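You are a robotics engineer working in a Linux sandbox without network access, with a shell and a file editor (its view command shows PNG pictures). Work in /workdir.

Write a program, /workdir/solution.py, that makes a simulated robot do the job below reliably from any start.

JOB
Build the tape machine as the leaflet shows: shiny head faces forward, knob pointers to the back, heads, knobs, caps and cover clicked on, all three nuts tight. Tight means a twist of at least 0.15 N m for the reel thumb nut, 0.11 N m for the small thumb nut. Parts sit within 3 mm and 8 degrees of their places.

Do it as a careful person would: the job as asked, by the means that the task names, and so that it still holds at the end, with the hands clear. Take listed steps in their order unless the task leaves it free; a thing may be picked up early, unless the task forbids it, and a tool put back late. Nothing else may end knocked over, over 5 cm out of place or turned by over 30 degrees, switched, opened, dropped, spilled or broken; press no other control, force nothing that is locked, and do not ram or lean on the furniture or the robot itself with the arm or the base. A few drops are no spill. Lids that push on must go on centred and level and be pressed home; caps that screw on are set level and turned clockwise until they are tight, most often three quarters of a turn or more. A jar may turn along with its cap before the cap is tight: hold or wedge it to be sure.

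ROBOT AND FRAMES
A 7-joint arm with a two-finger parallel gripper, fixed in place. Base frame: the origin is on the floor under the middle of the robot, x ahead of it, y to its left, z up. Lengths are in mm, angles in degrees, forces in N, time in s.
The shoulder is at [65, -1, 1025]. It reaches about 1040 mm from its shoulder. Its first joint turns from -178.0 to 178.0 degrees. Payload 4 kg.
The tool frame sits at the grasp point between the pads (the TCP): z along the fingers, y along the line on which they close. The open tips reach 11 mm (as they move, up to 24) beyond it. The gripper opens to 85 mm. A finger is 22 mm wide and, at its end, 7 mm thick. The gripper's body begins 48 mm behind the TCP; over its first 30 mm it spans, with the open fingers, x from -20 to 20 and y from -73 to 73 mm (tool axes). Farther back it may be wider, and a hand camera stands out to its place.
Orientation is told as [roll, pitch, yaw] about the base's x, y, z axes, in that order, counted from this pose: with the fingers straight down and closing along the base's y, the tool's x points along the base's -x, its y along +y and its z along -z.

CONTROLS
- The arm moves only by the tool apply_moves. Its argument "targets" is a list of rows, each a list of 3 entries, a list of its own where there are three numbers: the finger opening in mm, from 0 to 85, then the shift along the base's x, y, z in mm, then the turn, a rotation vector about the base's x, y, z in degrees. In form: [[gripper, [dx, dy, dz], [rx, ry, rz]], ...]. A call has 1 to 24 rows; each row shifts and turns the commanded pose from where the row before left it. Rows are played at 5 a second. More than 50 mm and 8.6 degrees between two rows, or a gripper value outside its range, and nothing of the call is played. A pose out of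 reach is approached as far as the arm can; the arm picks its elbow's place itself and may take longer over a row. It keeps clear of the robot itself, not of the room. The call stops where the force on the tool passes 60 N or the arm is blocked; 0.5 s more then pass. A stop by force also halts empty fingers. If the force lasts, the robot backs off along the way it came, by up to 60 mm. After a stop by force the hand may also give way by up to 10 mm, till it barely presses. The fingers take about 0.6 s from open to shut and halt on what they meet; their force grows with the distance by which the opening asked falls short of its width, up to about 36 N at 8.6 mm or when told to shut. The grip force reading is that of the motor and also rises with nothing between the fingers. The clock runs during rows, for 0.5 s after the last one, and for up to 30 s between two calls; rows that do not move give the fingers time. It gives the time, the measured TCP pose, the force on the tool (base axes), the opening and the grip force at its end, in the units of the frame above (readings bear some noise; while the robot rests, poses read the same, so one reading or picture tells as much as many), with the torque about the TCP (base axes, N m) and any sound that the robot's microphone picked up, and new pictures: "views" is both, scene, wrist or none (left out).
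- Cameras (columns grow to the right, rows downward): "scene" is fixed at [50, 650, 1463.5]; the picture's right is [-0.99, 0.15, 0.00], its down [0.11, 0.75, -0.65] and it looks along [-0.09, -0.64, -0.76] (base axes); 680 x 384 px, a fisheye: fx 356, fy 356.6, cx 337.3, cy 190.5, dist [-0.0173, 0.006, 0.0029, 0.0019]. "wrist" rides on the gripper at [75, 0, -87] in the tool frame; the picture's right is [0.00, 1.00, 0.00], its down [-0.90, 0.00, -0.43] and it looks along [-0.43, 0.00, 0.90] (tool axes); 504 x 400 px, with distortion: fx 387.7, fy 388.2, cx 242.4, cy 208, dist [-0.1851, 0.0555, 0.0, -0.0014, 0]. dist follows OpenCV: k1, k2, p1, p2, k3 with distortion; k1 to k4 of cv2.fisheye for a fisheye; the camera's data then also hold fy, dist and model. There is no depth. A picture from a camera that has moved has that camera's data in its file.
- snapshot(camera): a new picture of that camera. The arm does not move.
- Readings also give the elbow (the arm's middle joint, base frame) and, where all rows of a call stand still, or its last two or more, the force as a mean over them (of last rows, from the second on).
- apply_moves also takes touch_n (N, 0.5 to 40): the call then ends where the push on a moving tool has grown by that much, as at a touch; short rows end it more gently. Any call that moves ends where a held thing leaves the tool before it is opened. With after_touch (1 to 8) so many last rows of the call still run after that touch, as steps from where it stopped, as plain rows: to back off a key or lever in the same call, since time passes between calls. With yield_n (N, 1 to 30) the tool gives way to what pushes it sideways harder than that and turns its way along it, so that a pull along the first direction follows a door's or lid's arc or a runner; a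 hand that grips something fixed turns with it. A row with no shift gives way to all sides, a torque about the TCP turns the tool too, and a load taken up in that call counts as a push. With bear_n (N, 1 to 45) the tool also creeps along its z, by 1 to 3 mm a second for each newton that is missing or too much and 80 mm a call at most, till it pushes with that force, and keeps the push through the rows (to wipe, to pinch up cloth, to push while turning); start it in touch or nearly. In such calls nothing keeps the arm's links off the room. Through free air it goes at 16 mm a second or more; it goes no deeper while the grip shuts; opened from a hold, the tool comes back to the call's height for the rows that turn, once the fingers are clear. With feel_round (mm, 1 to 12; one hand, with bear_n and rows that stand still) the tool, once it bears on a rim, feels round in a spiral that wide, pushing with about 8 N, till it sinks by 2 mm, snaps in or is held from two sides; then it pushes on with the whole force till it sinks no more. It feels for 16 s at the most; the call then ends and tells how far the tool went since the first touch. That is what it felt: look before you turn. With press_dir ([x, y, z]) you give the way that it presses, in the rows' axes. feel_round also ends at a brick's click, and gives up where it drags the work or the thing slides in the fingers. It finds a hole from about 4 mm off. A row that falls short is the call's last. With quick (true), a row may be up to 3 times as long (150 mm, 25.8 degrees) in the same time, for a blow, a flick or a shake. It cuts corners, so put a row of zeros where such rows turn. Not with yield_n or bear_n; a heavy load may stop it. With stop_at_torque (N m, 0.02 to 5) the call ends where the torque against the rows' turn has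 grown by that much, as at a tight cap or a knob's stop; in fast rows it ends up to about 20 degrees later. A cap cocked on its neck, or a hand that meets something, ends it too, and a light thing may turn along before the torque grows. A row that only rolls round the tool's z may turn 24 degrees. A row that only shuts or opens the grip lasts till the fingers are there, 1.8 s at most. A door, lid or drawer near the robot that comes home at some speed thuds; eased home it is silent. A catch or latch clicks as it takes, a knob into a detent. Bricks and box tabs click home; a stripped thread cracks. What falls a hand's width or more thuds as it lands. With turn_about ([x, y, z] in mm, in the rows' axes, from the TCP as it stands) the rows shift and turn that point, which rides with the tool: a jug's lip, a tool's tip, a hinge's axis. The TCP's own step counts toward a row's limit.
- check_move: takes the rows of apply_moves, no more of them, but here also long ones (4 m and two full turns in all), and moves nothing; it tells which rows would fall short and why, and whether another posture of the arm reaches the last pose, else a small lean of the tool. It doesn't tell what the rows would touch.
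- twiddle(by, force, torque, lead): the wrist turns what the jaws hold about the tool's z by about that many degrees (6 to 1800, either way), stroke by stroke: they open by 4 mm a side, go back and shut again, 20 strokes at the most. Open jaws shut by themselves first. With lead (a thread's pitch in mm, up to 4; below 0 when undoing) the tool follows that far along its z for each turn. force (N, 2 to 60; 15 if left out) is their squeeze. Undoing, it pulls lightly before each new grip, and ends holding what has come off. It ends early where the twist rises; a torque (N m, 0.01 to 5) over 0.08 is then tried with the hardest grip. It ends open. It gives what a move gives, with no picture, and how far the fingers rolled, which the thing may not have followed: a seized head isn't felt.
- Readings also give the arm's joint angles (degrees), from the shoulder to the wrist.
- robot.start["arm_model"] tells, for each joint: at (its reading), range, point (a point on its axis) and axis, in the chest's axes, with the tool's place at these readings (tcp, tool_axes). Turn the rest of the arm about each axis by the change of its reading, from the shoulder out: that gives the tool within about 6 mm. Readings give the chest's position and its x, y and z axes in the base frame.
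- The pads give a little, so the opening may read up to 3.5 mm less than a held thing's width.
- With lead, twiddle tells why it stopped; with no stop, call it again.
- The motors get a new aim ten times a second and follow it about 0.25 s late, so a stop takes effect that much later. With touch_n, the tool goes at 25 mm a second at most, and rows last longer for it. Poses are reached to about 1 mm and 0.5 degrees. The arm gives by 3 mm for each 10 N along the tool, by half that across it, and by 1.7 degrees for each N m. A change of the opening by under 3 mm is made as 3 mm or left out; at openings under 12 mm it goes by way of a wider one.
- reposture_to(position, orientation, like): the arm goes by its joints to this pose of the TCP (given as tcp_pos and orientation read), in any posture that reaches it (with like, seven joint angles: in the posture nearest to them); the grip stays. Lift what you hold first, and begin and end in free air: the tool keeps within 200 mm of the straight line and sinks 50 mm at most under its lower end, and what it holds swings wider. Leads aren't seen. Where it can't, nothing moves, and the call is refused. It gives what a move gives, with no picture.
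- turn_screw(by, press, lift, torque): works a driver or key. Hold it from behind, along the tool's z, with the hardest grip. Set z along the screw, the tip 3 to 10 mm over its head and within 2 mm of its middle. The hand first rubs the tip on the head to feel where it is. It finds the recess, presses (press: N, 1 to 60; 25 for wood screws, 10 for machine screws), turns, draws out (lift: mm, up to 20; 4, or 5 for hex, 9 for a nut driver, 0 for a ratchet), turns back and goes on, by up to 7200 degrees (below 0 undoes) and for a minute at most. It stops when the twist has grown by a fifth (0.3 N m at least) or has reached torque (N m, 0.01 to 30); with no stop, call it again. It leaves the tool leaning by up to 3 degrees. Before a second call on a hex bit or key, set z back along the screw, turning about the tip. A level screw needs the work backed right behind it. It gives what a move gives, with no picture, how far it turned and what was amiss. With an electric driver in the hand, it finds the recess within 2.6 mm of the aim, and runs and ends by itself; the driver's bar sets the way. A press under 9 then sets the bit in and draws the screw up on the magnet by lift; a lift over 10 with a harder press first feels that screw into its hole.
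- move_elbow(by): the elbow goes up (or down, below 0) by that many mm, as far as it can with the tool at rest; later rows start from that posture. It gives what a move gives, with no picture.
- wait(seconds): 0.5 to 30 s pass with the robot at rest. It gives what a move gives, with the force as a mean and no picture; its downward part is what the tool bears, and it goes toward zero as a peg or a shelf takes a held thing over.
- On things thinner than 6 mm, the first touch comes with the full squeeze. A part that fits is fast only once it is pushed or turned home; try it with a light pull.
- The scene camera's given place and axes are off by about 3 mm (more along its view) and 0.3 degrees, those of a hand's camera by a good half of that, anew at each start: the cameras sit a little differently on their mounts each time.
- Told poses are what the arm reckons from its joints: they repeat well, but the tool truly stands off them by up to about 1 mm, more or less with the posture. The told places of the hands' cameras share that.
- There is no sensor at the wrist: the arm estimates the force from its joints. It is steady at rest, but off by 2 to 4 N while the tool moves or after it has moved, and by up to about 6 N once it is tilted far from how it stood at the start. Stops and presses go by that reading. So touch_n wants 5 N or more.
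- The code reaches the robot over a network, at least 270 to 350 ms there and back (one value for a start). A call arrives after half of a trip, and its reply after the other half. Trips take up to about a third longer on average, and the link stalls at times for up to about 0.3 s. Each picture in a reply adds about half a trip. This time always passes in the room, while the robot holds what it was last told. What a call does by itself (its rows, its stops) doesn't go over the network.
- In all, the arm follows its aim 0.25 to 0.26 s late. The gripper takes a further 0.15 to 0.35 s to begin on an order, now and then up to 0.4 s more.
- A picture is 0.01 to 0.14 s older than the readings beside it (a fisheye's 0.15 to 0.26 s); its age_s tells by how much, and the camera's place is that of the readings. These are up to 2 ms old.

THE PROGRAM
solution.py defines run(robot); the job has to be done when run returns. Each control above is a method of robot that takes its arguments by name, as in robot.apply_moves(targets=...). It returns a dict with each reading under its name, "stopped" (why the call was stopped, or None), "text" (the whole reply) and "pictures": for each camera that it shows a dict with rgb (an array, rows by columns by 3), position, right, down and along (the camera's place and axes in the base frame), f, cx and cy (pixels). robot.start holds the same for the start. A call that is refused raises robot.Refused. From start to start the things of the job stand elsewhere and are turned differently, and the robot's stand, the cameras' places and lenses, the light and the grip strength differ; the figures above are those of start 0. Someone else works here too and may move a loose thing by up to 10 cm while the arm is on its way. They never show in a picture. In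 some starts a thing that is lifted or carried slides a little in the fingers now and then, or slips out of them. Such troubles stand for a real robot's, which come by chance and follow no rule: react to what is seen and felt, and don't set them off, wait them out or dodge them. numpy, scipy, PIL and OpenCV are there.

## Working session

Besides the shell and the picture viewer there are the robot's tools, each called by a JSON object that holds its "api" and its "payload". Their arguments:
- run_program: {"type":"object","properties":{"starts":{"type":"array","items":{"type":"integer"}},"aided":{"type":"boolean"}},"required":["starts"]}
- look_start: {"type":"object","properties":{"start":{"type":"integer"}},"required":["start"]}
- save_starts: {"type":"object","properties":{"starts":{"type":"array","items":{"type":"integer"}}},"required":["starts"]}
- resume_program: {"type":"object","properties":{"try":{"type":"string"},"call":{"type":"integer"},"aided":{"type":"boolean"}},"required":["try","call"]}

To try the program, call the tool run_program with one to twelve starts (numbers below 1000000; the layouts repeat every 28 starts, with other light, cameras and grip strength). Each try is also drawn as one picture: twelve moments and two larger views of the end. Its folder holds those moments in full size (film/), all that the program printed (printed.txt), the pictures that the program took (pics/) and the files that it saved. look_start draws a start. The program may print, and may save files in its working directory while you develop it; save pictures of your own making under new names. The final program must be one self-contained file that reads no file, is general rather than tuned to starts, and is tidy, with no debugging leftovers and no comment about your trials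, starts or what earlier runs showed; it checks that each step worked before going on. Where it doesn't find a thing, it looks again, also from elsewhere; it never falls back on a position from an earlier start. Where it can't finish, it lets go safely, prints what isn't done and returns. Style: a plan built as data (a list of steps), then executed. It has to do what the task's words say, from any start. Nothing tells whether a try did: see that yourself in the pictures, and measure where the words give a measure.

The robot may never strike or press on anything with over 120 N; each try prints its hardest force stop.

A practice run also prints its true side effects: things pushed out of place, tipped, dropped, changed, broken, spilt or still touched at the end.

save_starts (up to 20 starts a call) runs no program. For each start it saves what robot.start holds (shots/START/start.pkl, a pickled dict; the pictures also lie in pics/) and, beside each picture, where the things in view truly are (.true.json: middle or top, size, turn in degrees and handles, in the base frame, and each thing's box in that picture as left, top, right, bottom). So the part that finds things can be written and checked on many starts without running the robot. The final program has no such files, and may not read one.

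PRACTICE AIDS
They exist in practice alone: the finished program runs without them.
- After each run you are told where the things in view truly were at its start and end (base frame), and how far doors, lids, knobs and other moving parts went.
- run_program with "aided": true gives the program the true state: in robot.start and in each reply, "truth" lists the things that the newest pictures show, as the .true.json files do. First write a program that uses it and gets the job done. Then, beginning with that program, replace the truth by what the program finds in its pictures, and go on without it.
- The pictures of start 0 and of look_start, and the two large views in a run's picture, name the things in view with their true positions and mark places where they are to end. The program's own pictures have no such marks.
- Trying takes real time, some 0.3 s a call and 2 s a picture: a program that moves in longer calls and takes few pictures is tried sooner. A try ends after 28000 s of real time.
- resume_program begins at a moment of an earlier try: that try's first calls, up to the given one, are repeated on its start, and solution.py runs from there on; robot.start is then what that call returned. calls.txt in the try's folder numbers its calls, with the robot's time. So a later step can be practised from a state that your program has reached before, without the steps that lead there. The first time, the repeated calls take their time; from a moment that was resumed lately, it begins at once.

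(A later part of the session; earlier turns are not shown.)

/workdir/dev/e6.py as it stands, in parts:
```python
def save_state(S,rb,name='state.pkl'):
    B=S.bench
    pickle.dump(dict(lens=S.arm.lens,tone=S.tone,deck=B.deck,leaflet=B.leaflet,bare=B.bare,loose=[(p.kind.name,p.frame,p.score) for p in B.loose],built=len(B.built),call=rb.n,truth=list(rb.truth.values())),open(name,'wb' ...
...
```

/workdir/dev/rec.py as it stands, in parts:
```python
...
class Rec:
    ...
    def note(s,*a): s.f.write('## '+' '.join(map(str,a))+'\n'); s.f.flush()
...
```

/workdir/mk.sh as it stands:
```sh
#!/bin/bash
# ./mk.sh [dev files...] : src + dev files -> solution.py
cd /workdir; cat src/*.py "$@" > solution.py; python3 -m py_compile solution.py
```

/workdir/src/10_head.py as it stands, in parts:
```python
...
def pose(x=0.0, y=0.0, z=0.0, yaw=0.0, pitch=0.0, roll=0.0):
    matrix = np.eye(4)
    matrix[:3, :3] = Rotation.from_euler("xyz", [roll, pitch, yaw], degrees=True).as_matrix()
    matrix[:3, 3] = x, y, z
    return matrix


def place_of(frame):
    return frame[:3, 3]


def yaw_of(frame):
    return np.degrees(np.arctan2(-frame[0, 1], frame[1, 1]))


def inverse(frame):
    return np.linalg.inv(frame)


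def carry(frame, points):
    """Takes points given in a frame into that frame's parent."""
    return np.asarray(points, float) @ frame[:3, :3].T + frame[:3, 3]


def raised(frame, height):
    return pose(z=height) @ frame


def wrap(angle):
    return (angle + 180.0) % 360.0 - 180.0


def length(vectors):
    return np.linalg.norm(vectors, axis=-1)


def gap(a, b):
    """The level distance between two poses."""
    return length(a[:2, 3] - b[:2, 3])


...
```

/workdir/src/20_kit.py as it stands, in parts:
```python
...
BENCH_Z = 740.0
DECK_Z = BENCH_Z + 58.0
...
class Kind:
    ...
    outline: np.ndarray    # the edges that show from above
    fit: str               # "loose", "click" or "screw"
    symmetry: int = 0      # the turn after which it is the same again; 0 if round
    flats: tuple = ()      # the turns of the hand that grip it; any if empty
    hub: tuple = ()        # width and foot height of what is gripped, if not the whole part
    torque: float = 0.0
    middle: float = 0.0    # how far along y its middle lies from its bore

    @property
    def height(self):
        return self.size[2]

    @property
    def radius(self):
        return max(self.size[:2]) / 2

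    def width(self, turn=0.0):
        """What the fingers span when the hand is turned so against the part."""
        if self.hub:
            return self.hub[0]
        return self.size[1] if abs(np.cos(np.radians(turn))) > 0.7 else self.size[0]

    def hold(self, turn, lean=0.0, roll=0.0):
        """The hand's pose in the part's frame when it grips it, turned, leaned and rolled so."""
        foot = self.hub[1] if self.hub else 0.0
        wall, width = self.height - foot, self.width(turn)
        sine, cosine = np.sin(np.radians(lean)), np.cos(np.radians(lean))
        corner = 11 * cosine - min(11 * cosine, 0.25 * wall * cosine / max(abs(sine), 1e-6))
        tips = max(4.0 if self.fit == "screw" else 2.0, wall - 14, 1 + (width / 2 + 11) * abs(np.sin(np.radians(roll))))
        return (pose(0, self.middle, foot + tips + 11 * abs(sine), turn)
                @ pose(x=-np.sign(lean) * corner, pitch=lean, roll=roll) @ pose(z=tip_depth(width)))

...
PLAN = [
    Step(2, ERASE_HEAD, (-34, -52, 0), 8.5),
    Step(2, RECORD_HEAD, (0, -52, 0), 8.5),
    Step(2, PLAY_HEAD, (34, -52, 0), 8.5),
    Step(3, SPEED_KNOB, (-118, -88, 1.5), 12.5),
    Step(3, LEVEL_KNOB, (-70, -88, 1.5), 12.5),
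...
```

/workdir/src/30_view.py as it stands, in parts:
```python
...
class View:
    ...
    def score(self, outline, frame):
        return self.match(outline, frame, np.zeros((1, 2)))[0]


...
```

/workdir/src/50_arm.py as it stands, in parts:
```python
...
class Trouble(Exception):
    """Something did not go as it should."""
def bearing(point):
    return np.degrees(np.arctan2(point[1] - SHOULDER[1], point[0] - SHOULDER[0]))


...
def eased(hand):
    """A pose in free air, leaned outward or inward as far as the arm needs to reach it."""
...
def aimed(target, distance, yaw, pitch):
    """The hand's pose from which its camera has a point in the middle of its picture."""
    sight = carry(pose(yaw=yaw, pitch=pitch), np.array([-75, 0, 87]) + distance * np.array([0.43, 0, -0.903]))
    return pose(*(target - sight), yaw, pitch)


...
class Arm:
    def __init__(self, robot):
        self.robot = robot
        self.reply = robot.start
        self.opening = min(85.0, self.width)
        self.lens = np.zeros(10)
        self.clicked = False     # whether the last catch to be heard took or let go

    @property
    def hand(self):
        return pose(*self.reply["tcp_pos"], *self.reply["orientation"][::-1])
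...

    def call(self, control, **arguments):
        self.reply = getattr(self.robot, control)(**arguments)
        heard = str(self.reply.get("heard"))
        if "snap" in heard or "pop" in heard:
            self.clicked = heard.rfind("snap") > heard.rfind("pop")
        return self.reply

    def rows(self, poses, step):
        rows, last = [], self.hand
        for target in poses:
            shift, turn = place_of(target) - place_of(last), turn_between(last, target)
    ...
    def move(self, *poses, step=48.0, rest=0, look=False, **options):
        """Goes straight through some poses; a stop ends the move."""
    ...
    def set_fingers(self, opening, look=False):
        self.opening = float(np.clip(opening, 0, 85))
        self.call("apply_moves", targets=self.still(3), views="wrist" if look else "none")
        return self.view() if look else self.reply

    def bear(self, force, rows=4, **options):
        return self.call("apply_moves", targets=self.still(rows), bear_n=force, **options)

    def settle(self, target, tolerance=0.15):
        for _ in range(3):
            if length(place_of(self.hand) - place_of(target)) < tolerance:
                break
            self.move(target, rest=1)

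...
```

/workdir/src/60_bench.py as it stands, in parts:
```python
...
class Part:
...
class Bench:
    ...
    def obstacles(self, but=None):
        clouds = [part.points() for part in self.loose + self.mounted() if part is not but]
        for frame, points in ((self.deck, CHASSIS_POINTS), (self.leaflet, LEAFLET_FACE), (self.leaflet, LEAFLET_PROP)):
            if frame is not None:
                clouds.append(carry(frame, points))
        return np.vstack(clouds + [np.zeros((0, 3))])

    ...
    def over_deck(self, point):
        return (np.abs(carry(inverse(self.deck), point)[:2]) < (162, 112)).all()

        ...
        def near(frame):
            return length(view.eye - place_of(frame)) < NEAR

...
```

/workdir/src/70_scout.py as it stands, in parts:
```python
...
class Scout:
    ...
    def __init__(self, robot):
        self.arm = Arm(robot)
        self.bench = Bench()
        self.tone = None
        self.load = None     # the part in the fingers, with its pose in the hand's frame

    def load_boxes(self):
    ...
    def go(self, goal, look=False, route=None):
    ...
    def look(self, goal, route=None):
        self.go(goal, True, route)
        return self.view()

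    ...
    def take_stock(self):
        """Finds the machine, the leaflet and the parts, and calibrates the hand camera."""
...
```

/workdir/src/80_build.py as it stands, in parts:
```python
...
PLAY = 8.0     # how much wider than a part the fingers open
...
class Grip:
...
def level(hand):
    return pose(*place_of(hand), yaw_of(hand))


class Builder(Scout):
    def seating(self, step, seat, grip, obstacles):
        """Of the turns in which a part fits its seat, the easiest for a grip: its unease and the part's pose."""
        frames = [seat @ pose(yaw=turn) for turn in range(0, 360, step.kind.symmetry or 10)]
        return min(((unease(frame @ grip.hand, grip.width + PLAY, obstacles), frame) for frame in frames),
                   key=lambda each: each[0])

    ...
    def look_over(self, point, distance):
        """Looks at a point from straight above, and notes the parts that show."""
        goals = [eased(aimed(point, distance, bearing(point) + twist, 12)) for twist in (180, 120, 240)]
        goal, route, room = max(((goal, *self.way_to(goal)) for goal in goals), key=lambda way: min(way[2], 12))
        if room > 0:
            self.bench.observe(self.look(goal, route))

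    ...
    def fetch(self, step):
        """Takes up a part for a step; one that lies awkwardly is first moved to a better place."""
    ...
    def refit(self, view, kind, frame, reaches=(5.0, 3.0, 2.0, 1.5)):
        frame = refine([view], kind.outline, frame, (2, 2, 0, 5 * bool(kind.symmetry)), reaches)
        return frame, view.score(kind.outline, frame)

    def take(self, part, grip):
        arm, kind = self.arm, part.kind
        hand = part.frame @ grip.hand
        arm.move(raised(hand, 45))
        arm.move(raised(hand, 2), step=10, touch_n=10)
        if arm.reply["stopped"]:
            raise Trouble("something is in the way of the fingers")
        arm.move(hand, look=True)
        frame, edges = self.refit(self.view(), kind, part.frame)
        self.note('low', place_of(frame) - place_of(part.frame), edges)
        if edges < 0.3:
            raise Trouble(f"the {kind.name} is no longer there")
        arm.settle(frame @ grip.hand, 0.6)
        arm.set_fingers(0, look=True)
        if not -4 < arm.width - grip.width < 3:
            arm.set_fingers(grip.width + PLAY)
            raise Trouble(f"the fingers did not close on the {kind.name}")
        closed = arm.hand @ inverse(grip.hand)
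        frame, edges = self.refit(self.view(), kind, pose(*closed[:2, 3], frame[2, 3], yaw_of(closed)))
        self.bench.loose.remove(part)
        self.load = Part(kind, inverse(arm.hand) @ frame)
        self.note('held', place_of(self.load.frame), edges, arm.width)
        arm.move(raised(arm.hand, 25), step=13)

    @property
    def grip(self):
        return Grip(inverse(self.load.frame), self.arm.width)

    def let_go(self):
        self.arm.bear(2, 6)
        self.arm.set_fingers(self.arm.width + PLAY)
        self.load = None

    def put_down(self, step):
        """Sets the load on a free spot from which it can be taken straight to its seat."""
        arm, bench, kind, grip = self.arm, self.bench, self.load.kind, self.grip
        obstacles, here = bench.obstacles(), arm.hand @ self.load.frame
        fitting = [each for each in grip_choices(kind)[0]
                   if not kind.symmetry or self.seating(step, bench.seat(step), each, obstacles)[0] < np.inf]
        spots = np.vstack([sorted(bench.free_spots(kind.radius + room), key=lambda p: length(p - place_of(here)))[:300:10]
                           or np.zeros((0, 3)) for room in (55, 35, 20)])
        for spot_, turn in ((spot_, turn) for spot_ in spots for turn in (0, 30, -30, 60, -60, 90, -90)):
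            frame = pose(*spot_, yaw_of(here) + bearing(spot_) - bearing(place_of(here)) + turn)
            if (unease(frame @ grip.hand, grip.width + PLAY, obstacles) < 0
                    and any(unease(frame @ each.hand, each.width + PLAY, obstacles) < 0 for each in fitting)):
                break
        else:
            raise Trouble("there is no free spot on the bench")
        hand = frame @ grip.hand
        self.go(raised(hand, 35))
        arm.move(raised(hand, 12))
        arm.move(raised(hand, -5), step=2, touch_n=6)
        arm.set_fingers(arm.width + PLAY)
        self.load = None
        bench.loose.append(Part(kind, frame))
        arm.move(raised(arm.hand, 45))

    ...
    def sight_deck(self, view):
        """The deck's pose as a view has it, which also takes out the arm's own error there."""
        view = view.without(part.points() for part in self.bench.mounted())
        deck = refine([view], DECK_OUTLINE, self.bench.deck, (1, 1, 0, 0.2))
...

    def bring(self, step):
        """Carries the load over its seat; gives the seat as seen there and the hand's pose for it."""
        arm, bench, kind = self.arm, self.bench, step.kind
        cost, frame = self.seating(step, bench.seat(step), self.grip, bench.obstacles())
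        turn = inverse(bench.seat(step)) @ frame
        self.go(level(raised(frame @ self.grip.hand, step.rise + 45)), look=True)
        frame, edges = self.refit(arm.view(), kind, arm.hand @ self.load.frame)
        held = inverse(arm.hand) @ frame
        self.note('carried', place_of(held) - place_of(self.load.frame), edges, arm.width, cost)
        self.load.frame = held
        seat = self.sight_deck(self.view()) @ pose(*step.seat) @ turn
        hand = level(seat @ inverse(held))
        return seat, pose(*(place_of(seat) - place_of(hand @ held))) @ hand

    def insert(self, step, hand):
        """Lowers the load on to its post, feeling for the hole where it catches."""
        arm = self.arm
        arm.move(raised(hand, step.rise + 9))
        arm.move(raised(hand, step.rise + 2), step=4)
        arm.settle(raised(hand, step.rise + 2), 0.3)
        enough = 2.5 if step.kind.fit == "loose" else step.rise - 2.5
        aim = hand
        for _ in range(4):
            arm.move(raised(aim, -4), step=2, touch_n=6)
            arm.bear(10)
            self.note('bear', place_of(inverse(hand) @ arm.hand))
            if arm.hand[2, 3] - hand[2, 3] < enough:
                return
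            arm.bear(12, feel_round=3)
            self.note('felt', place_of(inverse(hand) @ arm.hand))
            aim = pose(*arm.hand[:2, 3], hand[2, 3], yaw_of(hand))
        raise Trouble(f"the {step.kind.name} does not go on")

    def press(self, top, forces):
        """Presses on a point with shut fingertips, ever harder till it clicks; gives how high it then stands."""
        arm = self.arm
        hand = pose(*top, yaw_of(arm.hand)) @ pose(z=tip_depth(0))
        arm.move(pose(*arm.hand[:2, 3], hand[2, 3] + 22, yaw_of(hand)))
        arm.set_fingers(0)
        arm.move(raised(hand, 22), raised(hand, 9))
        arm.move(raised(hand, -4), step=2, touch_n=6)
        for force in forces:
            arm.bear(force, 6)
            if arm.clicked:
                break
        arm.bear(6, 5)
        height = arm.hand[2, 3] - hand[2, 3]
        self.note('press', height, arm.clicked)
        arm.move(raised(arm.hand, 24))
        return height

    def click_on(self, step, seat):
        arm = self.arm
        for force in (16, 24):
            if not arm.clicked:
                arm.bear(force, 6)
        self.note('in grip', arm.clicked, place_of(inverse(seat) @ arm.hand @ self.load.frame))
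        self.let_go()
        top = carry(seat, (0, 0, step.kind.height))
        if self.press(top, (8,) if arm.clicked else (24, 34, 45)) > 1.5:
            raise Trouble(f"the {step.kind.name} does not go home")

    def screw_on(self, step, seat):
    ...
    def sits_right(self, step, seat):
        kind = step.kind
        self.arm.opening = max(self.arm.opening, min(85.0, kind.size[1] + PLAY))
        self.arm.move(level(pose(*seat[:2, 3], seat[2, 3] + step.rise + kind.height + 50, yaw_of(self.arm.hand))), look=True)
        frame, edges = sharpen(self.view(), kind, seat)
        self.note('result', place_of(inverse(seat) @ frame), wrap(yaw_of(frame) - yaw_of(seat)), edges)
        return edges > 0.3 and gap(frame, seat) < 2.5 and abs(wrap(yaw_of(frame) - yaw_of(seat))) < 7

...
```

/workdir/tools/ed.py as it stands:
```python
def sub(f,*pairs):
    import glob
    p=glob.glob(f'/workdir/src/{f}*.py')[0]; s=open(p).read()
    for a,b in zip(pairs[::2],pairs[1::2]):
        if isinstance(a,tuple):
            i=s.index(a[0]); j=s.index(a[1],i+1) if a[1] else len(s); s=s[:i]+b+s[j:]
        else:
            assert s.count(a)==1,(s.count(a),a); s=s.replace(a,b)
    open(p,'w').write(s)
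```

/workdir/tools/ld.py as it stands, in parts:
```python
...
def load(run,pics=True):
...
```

{"api": "resume_program", "payload": {"try": "012_start13", "call": 69, "aided": true}}

```text
start 13: the program ran to its end; ended at 207 s after 5 calls; force stops 0; side effects: none; picture: runs/013_start13/film.png
truly, at the start (base frame, mm): tape machine chassis middle [533.0, -64.0, 792.0], turned -7.0 degrees; reel platter middle [485.0, 438.0, 745.0], turned -13.0 degrees; full reel middle [622.0, 302.0, 752.0], turned -50.0 degrees; guide roller middle [424.0, 165.0, 749.0], turned -110.0 degrees; reel platter middle [604.0, -269.0, 745.0], turned 25.0 degrees; empty reel middle [412.0, -293.0, 752.0], turned 87.0 degrees; guide roller middle [572.0, -481.0, 749.0], turned -146.0 degrees; rubber pinch roller middle [381.0, -395.0, 749.0], turned -177.0 degrees; roller cap middle [317.0, 64.0, 746.0], turned 7.0 degrees; speed knob middle [340.0, 118.0, 749.0], turned 57.0 degrees; reel thumb nut middle [293.0, -313.0, 747.0], turned 106.0 degrees; roller cap middle [426.0, -381.0, 746.0], turned -6.0 degrees; level knob middle [532.0, -250.0, 749.0], turned 48.0 degrees; erase head middle [492.0, 187.0, 750.0], turned -152.0 degrees; record head middle [424.0, -444.0, 750.0], turned 100.0 degrees; small thumb nut middle [277.0, -391.0, 746.0], turned 62.0 degrees
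truly, at the end (base frame, mm): tape machine chassis middle [533.0, -64.0, 792.0], turned -7.0 degrees; reel platter middle [485.0, 438.0, 745.0], turned -13.0 degrees; full reel middle [622.0, 302.0, 752.0], turned -50.0 degrees; reel platter middle [604.0, -269.0, 745.0], turned 25.0 degrees; empty reel middle [412.0, -293.0, 752.0], turned 87.0 degrees; guide roller middle [572.0, -481.0, 749.0], turned -146.0 degrees; rubber pinch roller middle [381.0, -395.0, 749.0], turned -177.0 degrees; speed knob middle [340.0, 118.0, 749.0], turned 57.0 degrees; reel thumb nut middle [293.0, -313.0, 747.0], turned 106.0 degrees; roller cap middle [426.0, -381.0, 746.0], turned -6.0 degrees; level knob middle [532.0, -250.0, 749.0], turned 48.0 degrees; erase head middle [493.0, -113.0, 808.0], turned -7.0 degrees; record head middle [545.0, -125.0, 807.0], turned 92.0 degrees; small thumb nut middle [277.0, -391.0, 746.0], turned 62.0 degrees; head cover middle [407.0, 317.0, 745.0], turned -158.0 degrees; tape machine leaflet middle [869.0, -28.0, 873.0], turned -101.0 degrees
202.0 [527.1, -118.6, 838.5] 9.6 4.2 None {'centre': [546.0, -122.0, 809.0], 'yaw': -151.0, 'tilt': 102}
202.8 [526.7, -118.3, 839.0] 0.0 35.4 stopped in row 1: the held thing left the tool; the commanded pose is now the measured one {'centre': [547.0, -129.0, 809.0], 'yaw': 104.0, 'tilt': 94}
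203.9 [526.4, -118.6, 839.0] 0.0 35.6 None {'centre': [546.0, -129.0, 809.0], 'yaw': 98.0, 'tilt': 94}
205.1 [526.4, -118.6, 839.2] 0.0 34.1 None {'centre': [545.0, -129.0, 809.0], 'yaw': 98.0, 'tilt': 95}
206.9 [526.3, -118.1, 898.9] 0.0 35.6 None {'centre': [545.0, -125.0, 807.0], 'yaw': 92.0, 'tilt': 90}
```

```bash
cd /workdir; cat > dev/e7.py <<'E'
def run(robot):
    rb=Rec(robot); A=Arm(rb); A.opening=15.5
    def show():
        for t in A.reply.get('truth') or []:
            if 'record' in t['name']: print(A.reply['t'],A.reply['tcp_pos'],A.width,A.reply['finger_force'],A.reply['stopped'],{k:v for k,v in t.items() if k in('centre','yaw','tilt')})
    for i in range(7):
        A.call('apply_moves',targets=[[A.opening,[0,0,(-1)**i*2.0],[0,0,0]]],views='wrist'); show()
E
./mk.sh dev/rec.py dev/e7.py
```

```text
(no output)
```

{"api": "resume_program", "payload": {"try": "012_start13", "call": 66, "aided": true}}

```text
start 13: the program ran to its end; ended at 206 s after 7 calls; force stops 0; side effects: td record is still touched; picture: runs/014_start13/film.png
truly, at the start (base frame, mm): tape machine chassis middle [533.0, -64.0, 792.0], turned -7.0 degrees; reel platter middle [485.0, 438.0, 745.0], turned -13.0 degrees; full reel middle [622.0, 302.0, 752.0], turned -50.0 degrees; guide roller middle [424.0, 165.0, 749.0], turned -110.0 degrees; reel platter middle [604.0, -269.0, 745.0], turned 25.0 degrees; empty reel middle [412.0, -293.0, 752.0], turned 87.0 degrees; guide roller middle [572.0, -481.0, 749.0], turned -146.0 degrees; rubber pinch roller middle [381.0, -395.0, 749.0], turned -177.0 degrees; roller cap middle [317.0, 64.0, 746.0], turned 7.0 degrees; speed knob middle [340.0, 118.0, 749.0], turned 57.0 degrees; reel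 thumb nut middle [293.0, -313.0, 747.0], turned 106.0 degrees; roller cap middle [426.0, -381.0, 746.0], turned -6.0 degrees; level knob middle [532.0, -250.0, 749.0], turned 48.0 degrees; erase head middle [492.0, 187.0, 750.0], turned -152.0 degrees; record head middle [424.0, -444.0, 750.0], turned 100.0 degrees; small thumb nut middle [277.0, -391.0, 746.0], turned 62.0 degrees
truly, at the end (base frame, mm): tape machine chassis middle [533.0, -64.0, 792.0], turned -7.0 degrees; reel platter middle [485.0, 438.0, 745.0], turned -13.0 degrees; full reel middle [622.0, 302.0, 752.0], turned -50.0 degrees; reel platter middle [604.0, -269.0, 745.0], turned 25.0 degrees; empty reel middle [412.0, -293.0, 752.0], turned 87.0 degrees; guide roller middle [572.0, -481.0, 749.0], turned -146.0 degrees; rubber pinch roller middle [381.0, -395.0, 749.0], turned -177.0 degrees; speed knob middle [340.0, 118.0, 749.0], turned 57.0 degrees; reel thumb nut middle [293.0, -313.0, 747.0], turned 106.0 degrees; roller cap middle [426.0, -381.0, 746.0], turned -6.0 degrees; level knob middle [532.0, -250.0, 749.0], turned 48.0 degrees; erase head middle [493.0, -113.0, 808.0], turned -7.0 degrees; record head middle [526.0, -116.0, 863.0], turned -7.0 degrees; small thumb nut middle [277.0, -391.0, 746.0], turned 62.0 degrees; head cover middle [407.0, 317.0, 745.0], turned -158.0 degrees; tape machine leaflet middle [869.0, -28.0, 873.0], turned -101.0 degrees
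198.8 [527.2, -115.6, 882.7] 18.9 22.8 None {'centre': [526.0, -116.0, 863.0], 'yaw': -7.0, 'tilt': 0}
199.9 [527.3, -115.6, 880.5] 18.9 23.3 None {'centre': [526.0, -116.0, 861.0], 'yaw': -7.0, 'tilt': 0}
201.1 [527.6, -115.9, 882.9] 18.9 23.2 None {'centre': [526.0, -116.0, 863.0], 'yaw': -7.0, 'tilt': 0}
202.4 [527.5, -115.6, 880.6] 18.9 23.4 None {'centre': [526.0, -116.0, 861.0], 'yaw': -7.0, 'tilt': 0}
203.5 [527.3, -115.7, 882.8] 18.9 22.8 None {'centre': [526.0, -116.0, 863.0], 'yaw': -7.0, 'tilt': 0}
204.7 [527.1, -115.7, 881.1] 18.9 23.0 None {'centre': [526.0, -116.0, 861.0], 'yaw': -7.0, 'tilt': 0}
205.8 [527.1, -115.8, 882.7] 18.9 22.8 None {'centre': [526.0, -116.0, 863.0], 'yaw': -7.0, 'tilt': 0}
```

```bash
cd /workdir; sed -i 's/A.opening=15.5/A.opening=0/; s/range(7)/range(8)/' dev/e7.py; ./mk.sh dev/rec.py dev/e7.py
```

```text
(no output)
```

{"api": "resume_program", "payload": {"try": "012_start13", "call": 66, "aided": true}}

```text
start 13: the program ran to its end; ended at 207 s after 8 calls; force stops 0; side effects: td record is still touched; picture: runs/015_start13/film.png
truly, at the start (base frame, mm): tape machine chassis middle [533.0, -64.0, 792.0], turned -7.0 degrees; reel platter middle [485.0, 438.0, 745.0], turned -13.0 degrees; full reel middle [622.0, 302.0, 752.0], turned -50.0 degrees; guide roller middle [424.0, 165.0, 749.0], turned -110.0 degrees; reel platter middle [604.0, -269.0, 745.0], turned 25.0 degrees; empty reel middle [412.0, -293.0, 752.0], turned 87.0 degrees; guide roller middle [572.0, -481.0, 749.0], turned -146.0 degrees; rubber pinch roller middle [381.0, -395.0, 749.0], turned -177.0 degrees; roller cap middle [317.0, 64.0, 746.0], turned 7.0 degrees; speed knob middle [340.0, 118.0, 749.0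], turned 57.0 degrees; reel thumb nut middle [293.0, -313.0, 747.0], turned 106.0 degrees; roller cap middle [426.0, -381.0, 746.0], turned -6.0 degrees; level knob middle [532.0, -250.0, 749.0], turned 48.0 degrees; erase head middle [492.0, 187.0, 750.0], turned -152.0 degrees; record head middle [424.0, -444.0, 750.0], turned 100.0 degrees; small thumb nut middle [277.0, -391.0, 746.0], turned 62.0 degrees
truly, at the end (base frame, mm): tape machine chassis middle [533.0, -64.0, 792.0], turned -7.0 degrees; reel platter middle [485.0, 438.0, 745.0], turned -13.0 degrees; full reel middle [622.0, 302.0, 752.0], turned -50.0 degrees; reel platter middle [604.0, -269.0, 745.0], turned 25.0 degrees; empty reel middle [412.0, -293.0, 752.0], turned 87.0 degrees; guide roller middle [572.0, -481.0, 749.0], turned -146.0 degrees; rubber pinch roller middle [381.0, -395.0, 749.0], turned -177.0 degrees; speed knob middle [340.0, 118.0, 749.0], turned 57.0 degrees; reel thumb nut middle [293.0, -313.0, 747.0], turned 106.0 degrees; roller cap middle [426.0, -381.0, 746.0], turned -6.0 degrees; level knob middle [532.0, -250.0, 749.0], turned 48.0 degrees; erase head middle [493.0, -113.0, 808.0], turned -7.0 degrees; record head middle [526.0, -116.0, 861.0], turned -7.0 degrees; small thumb nut middle [277.0, -391.0, 746.0], turned 62.0 degrees; head cover middle [407.0, 317.0, 745.0], turned -158.0 degrees; tape machine leaflet middle [869.0, -28.0, 873.0], turned -101.0 degrees
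198.3 [527.4, -115.7, 883.1] 18.9 43.5 None {'centre': [527.0, -116.0, 863.0], 'yaw': -7.0, 'tilt': 0}
199.4 [527.2, -115.6, 880.4] 18.9 44.0 None {'centre': [526.0, -116.0, 860.0], 'yaw': -7.0, 'tilt': 0}
200.6 [527.5, -115.9, 882.9] 18.9 43.9 None {'centre': [526.0, -116.0, 863.0], 'yaw': -7.0, 'tilt': 0}
201.7 [527.3, -115.6, 880.3] 18.9 44.1 None {'centre': [526.0, -116.0, 860.0], 'yaw': -7.0, 'tilt': 0}
202.9 [527.3, -115.7, 883.0] 18.9 43.5 None {'centre': [526.0, -116.0, 863.0], 'yaw': -7.0, 'tilt': 0}
204.0 [527.1, -115.7, 881.2] 18.9 43.7 None {'centre': [526.0, -116.0, 861.0], 'yaw': -7.0, 'tilt': 0}
205.2 [527.3, -115.8, 882.6] 18.9 43.5 None {'centre': [526.0, -116.0, 863.0], 'yaw': -7.0, 'tilt': 0}
206.3 [527.3, -115.7, 881.4] 18.9 43.5 None {'centre': [526.0, -116.0, 861.0], 'yaw': -7.0, 'tilt': 0}
```

```bash
cd /workdir; for d in runs/008_start* runs/012*; do echo $d $(stat -c '%w' $d/calls.log | cut -c12-19) $(stat -c '%y' $d/calls.log | cut -c12-19) $(tail -1 $d/calls.txt); done
```

```text
runs/008_start0 18:56:44 18:56:46 1 2.1 s apply_moves
runs/008_start1 18:56:43 18:57:25 16 49.4 s apply_moves
runs/008_start2 18:57:11 18:57:52 16 50.0 s apply_moves
runs/008_start3 18:56:44 18:57:26 16 49.0 s apply_moves
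runs/008_start4 18:56:58 18:57:42 16 51.0 s apply_moves
runs/008_start5 18:57:12 18:57:53 16 52.3 s apply_moves
runs/008_start6 18:56:43 18:57:25 16 51.1 s apply_moves
runs/008_start7 18:56:58 18:57:42 16 52.1 s apply_moves
runs/008_start8 18:56:57 18:57:35 16 49.9 s apply_moves
runs/008_start9 18:56:56 18:57:38 16 51.6 s apply_moves
runs/012_start0 19:33:03 19:45:52 277 715.1 s apply_moves
runs/012_start13 19:33:03 19:51:23 342 917.3 s apply_moves
```

```bash
cd /workdir
cat > /tmp/e.py <<'E'
exec(open('/workdir/tools/ed.py').read())
sub('20', 'tips = max(4.0 if self.fit == "screw" else 2.0, wall - 14, 1 + (width / 2 + 11) * abs(np.sin(np.radians(roll))))',
 'tips = max(4.0 if self.fit == "screw" else 2.0, 1 + (width / 2 + 11) * abs(np.sin(np.radians(roll))))',
 '(-34, -52, 0), 8.5)','(-34, -51, 0), 8.5)','(0, -52, 0), 8.5)','(0, -51, 0), 8.5)','(34, -52, 0), 8.5)','(34, -51, 0), 8.5)')
sub('50', '''        self.clicked = False     # whether the last catch to be heard took or let go
''','''        self.clicked = False     # whether the last catch to be heard took or let go
        self.load = None         # the part in the fingers, with its pose in the hand's frame
        self.left_at = None      # where the last part was when it left the fingers
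''',
'''    def call(self, control, **arguments):
        self.reply = getattr(self.robot, control)(**arguments)
''','''    @property
    def carried(self):
        return self.hand @ self.load.frame

    def unload(self):
        self.left_at, self.load = self.carried, None

    def call(self, control, **arguments):
        before = self.width
        self.reply = getattr(self.robot, control)(**arguments)
''',
'''heard.rfind("pop")
        return self.reply
''','''heard.rfind("pop")
        if self.load and (self.width < before - 4 or "left the tool" in str(self.reply["stopped"])):
            self.unload()
            raise Trouble("the part slipped out of the fingers")
        return self.reply
''')
sub('70','''        self.load = None     # the part in the fingers, with its pose in the hand's frame
''','')
import re
p='/workdir/src/70_scout.py'; s=open(p).read(); s=re.sub(r'self\.load\b','self.arm.load',s); open(p,'w').write(s)
sub('80', ('    def take(self, part, grip):','    def put_down('), '''    def take(self, part, grip):
        arm, kind = self.arm, part.kind
        hand = part.frame @ grip.hand
        arm.move(raised(hand, 45))
        arm.move(raised(hand, 3), step=10, touch_n=10)
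        if arm.reply["stopped"]:
            raise Trouble("something is in the way of the fingers")
        arm.move(hand, look=True)
        frame, edges = self.refit(self.view(), kind, part.frame)
        self.note('low', place_of(frame) - place_of(part.frame), edges)
        if edges < 0.3:
            raise Trouble(f"the {kind.name} is no longer there")
        arm.settle(frame @ grip.hand, 0.8)
        arm.set_fingers(0)
        if not -4 < arm.width - grip.width < 3:
            arm.set_fingers(grip.width + PLAY)
            raise Trouble(f"the fingers did not close on the {kind.name}")
        # The fingers centre the part between them and square it, if it has flats.
        seen, held = inverse(arm.hand) @ frame, inverse(grip.hand)
        if not kind.flats:
            held = held @ pose(yaw=yaw_of(inverse(held) @ seen))
        held[[0, 2], 3] = seen[[0, 2], 3]
        self.bench.loose.remove(part)
        arm.load = Part(kind, held)
        self.note('held', place_of(held), place_of(seen)[1], arm.width)
        arm.move(raised(arm.hand, 25), step=13)

    @property
    def grip(self):
        return Grip(inverse(self.arm.load.frame), self.arm.width)

    def let_go(self):
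        self.arm.unload()
        self.arm.set_fingers(self.arm.width + PLAY)

    def check_load(self):
        """Measures in a picture how far the load has slid down in the fingers."""
        arm, outline = self.arm, self.arm.load.kind.outline
        view, slides = arm.view(), np.arange(-1, 12, 0.25)
        scores = np.array([view.score(outline, raised(arm.carried, -slide)) for slide in slides])
        slide = slides[(scores + 0.1 * (slides == 0)).argmax()]
        frame = raised(arm.carried, -slide)
        fitted, edges = self.refit(view, arm.load.kind, frame, (2.0, 1.5))
        self.note('slide', slide, slides[scores.argmax()], scores[4], scores.max(), 'fit', place_of(inverse(arm.hand) @ fitted) - place_of(inverse(arm.hand) @ frame), wrap(yaw_of(fitted) - yaw_of(frame)), edges)
        arm.load.frame = inverse(arm.hand) @ frame
        if edges < 0.25:
            raise Trouble("the part has shifted in the fingers")

''',
'self.arm, self.bench, self.load.kind, self.grip','self.arm, self.bench, self.arm.load.kind, self.grip',
'bench.obstacles(), arm.hand @ self.load.frame','bench.obstacles(), arm.carried',
'''        arm.set_fingers(arm.width + PLAY)
        self.load = None
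        bench.loose.append''','''        self.let_go()
        bench.loose.append''',
('    def bring(self, step):','    def press('),'''    def bring(self, step):
        """Carries the load over its seat; gives the seat as it is seen from there."""
        arm, bench = self.arm, self.bench
        cost, frame = self.seating(step, bench.seat(step), self.grip, bench.obstacles())
        turn = inverse(bench.seat(step)) @ frame
        self.go(level(raised(frame @ self.grip.hand, step.rise + 40)), look=True)
        self.check_load()
        return self.sight_deck(self.view()) @ pose(*step.seat) @ turn

    def insert(self, step, seat):
        """Lowers the load on to its post, feeling for the hole where it catches."""
        arm = self.arm
        enough = 2.5 if step.kind.fit == "loose" else step.rise - 2.0

        def is_on():
            if arm.carried[2, 3] - seat[2, 3] > enough:
                self.check_load()
            self.note('at', place_of(inverse(pose(*place_of(seat), yaw_of(arm.hand))) @ arm.carried), wrap(yaw_of(arm.carried) - yaw_of(seat)))
            return arm.carried[2, 3] - seat[2, 3] < enough and gap(arm.carried, seat) < 3

        for _ in range(2):
            hand = level(seat @ self.grip.hand)
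            hand = pose(*(place_of(seat) - place_of(hand @ arm.load.frame))) @ hand
            arm.move(raised(hand, step.rise + 15))
            arm.move(raised(hand, step.rise + 5), step=4)
            for _ in range(3):
                arm.move(raised(hand, -4), step=2.5, touch_n=6)
                arm.bear(10)
                if is_on():
                    return
                arm.bear(12, feel_round=3)
                self.note('felt')
                if is_on():
                    return
                if gap(arm.carried, seat) > 3:
                    break
                hand = pose(*arm.hand[:2, 3], hand[2, 3], yaw_of(hand))
            arm.move(level(raised(arm.hand, seat[2, 3] + step.rise + 20 - arm.carried[2, 3])), step=10)
        raise Trouble(f"the {step.kind.name} does not go on")

''',
'''inverse(seat) @ arm.hand @ self.load.frame))
        self.let_go()''','''inverse(seat) @ arm.carried))
        arm.bear(2, 6)
        self.let_go()''',
'''        self.load = None
        for _ in range(5):''','''        arm.unload()
        for _ in range(5):''',
('        return edges > 0.3 and gap',None),'''        return edges > 0.38 and gap(frame, seat) < 2.5 and abs(wrap(yaw_of(frame) - yaw_of(seat))) < 7

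    def mount(self, step):
        arm = self.arm
        self.fetch(step)
        seat = self.bring(step)
        arm.clicked = False
        self.insert(step, seat)
        if step.kind.fit == "click":
            self.click_on(step, seat)
        elif step.kind.fit == "screw":
            self.screw_on(step, seat)
        else:
            arm.bear(2, 6)
            self.let_go()
        if not self.sits_right(step, seat):
            raise Trouble(f"the {step.kind.name} does not sit right")
        self.bench.built.append(step)
''')
E
python3 /tmp/e.py
cat > dev/e8.py <<'E'
def truth_of(S,kind,near):
    c=[t for t in S.arm.reply.get('truth') or [] if t['name']==kind.name]
    return min(c,key=lambda t:length(np.array(t['centre'][:2])-near[:2])) if c else None
def run(robot):
    rb=Rec(robot); S=Builder(rb); Builder.note=lambda s,*a: rb.note(*[round(float(x),2) if isinstance(x,(float,np.floating)) else x for x in a])
    S.take_stock(); save_state(S,rb); A=S.arm
    for i,step in enumerate(PLAN):
        rb.note(step); save_state(S,rb,f'state{i}.pkl')
        for attempt in range(3):
            A.left_at=None
            try: S.mount(step); break
            except Trouble as e:
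                print(step,'call',rb.n,e); rb.note('TROUBLE',rb.n,e)
                try:
                    A.move(raised(A.hand,50))
                    if A.load: S.put_down(step); continue
                except Trouble as e: print('   then',e); rb.note('TROUBLE',rb.n,e)
                if A.load: A.bear(2); S.let_go()
                if A.left_at is None: continue
                A.opening=85; p=place_of(A.left_at).copy(); print('   left at',p,carry(inverse(S.bench.deck),p)); p[2]=DECK_Z if S.bench.over_deck(p) else BENCH_Z
                save_state(S,rb,f'drop{rb.n}.pkl'); n0=rb.n; t=None
                for tw,pitch,d in ((180,12,310),(90,0,230),(180,0,230),(270,0,230),(20,0,230)):
                    try: S.look(eased(aimed(p,d,bearing(p)+tw,pitch)))
                    except Trouble: continue
                    t=truth_of(S,step.kind,p) or t
                    if t: p=np.array(t['centre'])
                if t: print('   lies',{k:t.get(k) for k in('centre','yaw','tilt')},carry(inverse(S.bench.deck),p)); rb.note('LIES',n0,rb.n,t)
                if not(t and t.get('tilt',0)<5 and t['centre'][2]<760): print('   skipped'); break
                S.look_over(p,260)
    A.move(raised(A.hand,120),look=True)
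    print('cpu',round(time.process_time()),'built',len(S.bench.built))
E
./mk.sh dev/rec.py dev/e8.py; python3 -c "import solution"; grep -n "self.load" src/8* src/7*; python3 - <<'E'
import pickle,glob
s=pickle.load(open(glob.glob('/workdir/shots/*/start.pkl')[0],'rb'))
m=s['arm_model']
print(m if not isinstance(m,dict) else {k:v for k,v in m.items()})
E
```

```text
src/70_scout.py:36:            room = min(clearance(hand, self.arm.opening, obstacles, self.load_boxes()) for hand in route)
{'at': [33.57, 15.54, -10.19, 89.64, 2.82, 75.05, 135.88], 'range': [[-175.0, 175.0], [-126.0, 126.0], [-175.0, 175.0], [2.0, 145.0], [-175.0, 175.0], [-117.0, 117.0], [-175.0, 175.0]], 'point': [[60.0, 0.0, -128.4], [63.0, -4.5, 0.0], [113.5, 21.4, 202.7], [156.0, 57.2, 405.7], [296.2, 202.0, 352.3], [369.6, 273.4, 325.0], [369.5, 273.5, 157.5]], 'axis': [[0.0, 0.0, 1.0], [-0.5529, 0.8332, 0.0], [-0.2232, -0.1481, -0.9635], [-0.6862, 0.7258, 0.0474], [-0.6937, -0.6726, 0.2576], [-0.6962, 0.7179, -0.0001], [-0.0003, -0.0001, 1.0]], 'slides': [False, False, False, False, False, False, False], 'tcp': [369.6, 273.5, 15.5], 'tool_axes': [[-1.0, 0.0001, -0.0003], [0.0001, 1.0, 0.0001], [0.0003, 0.0001, -1.0]]}
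```

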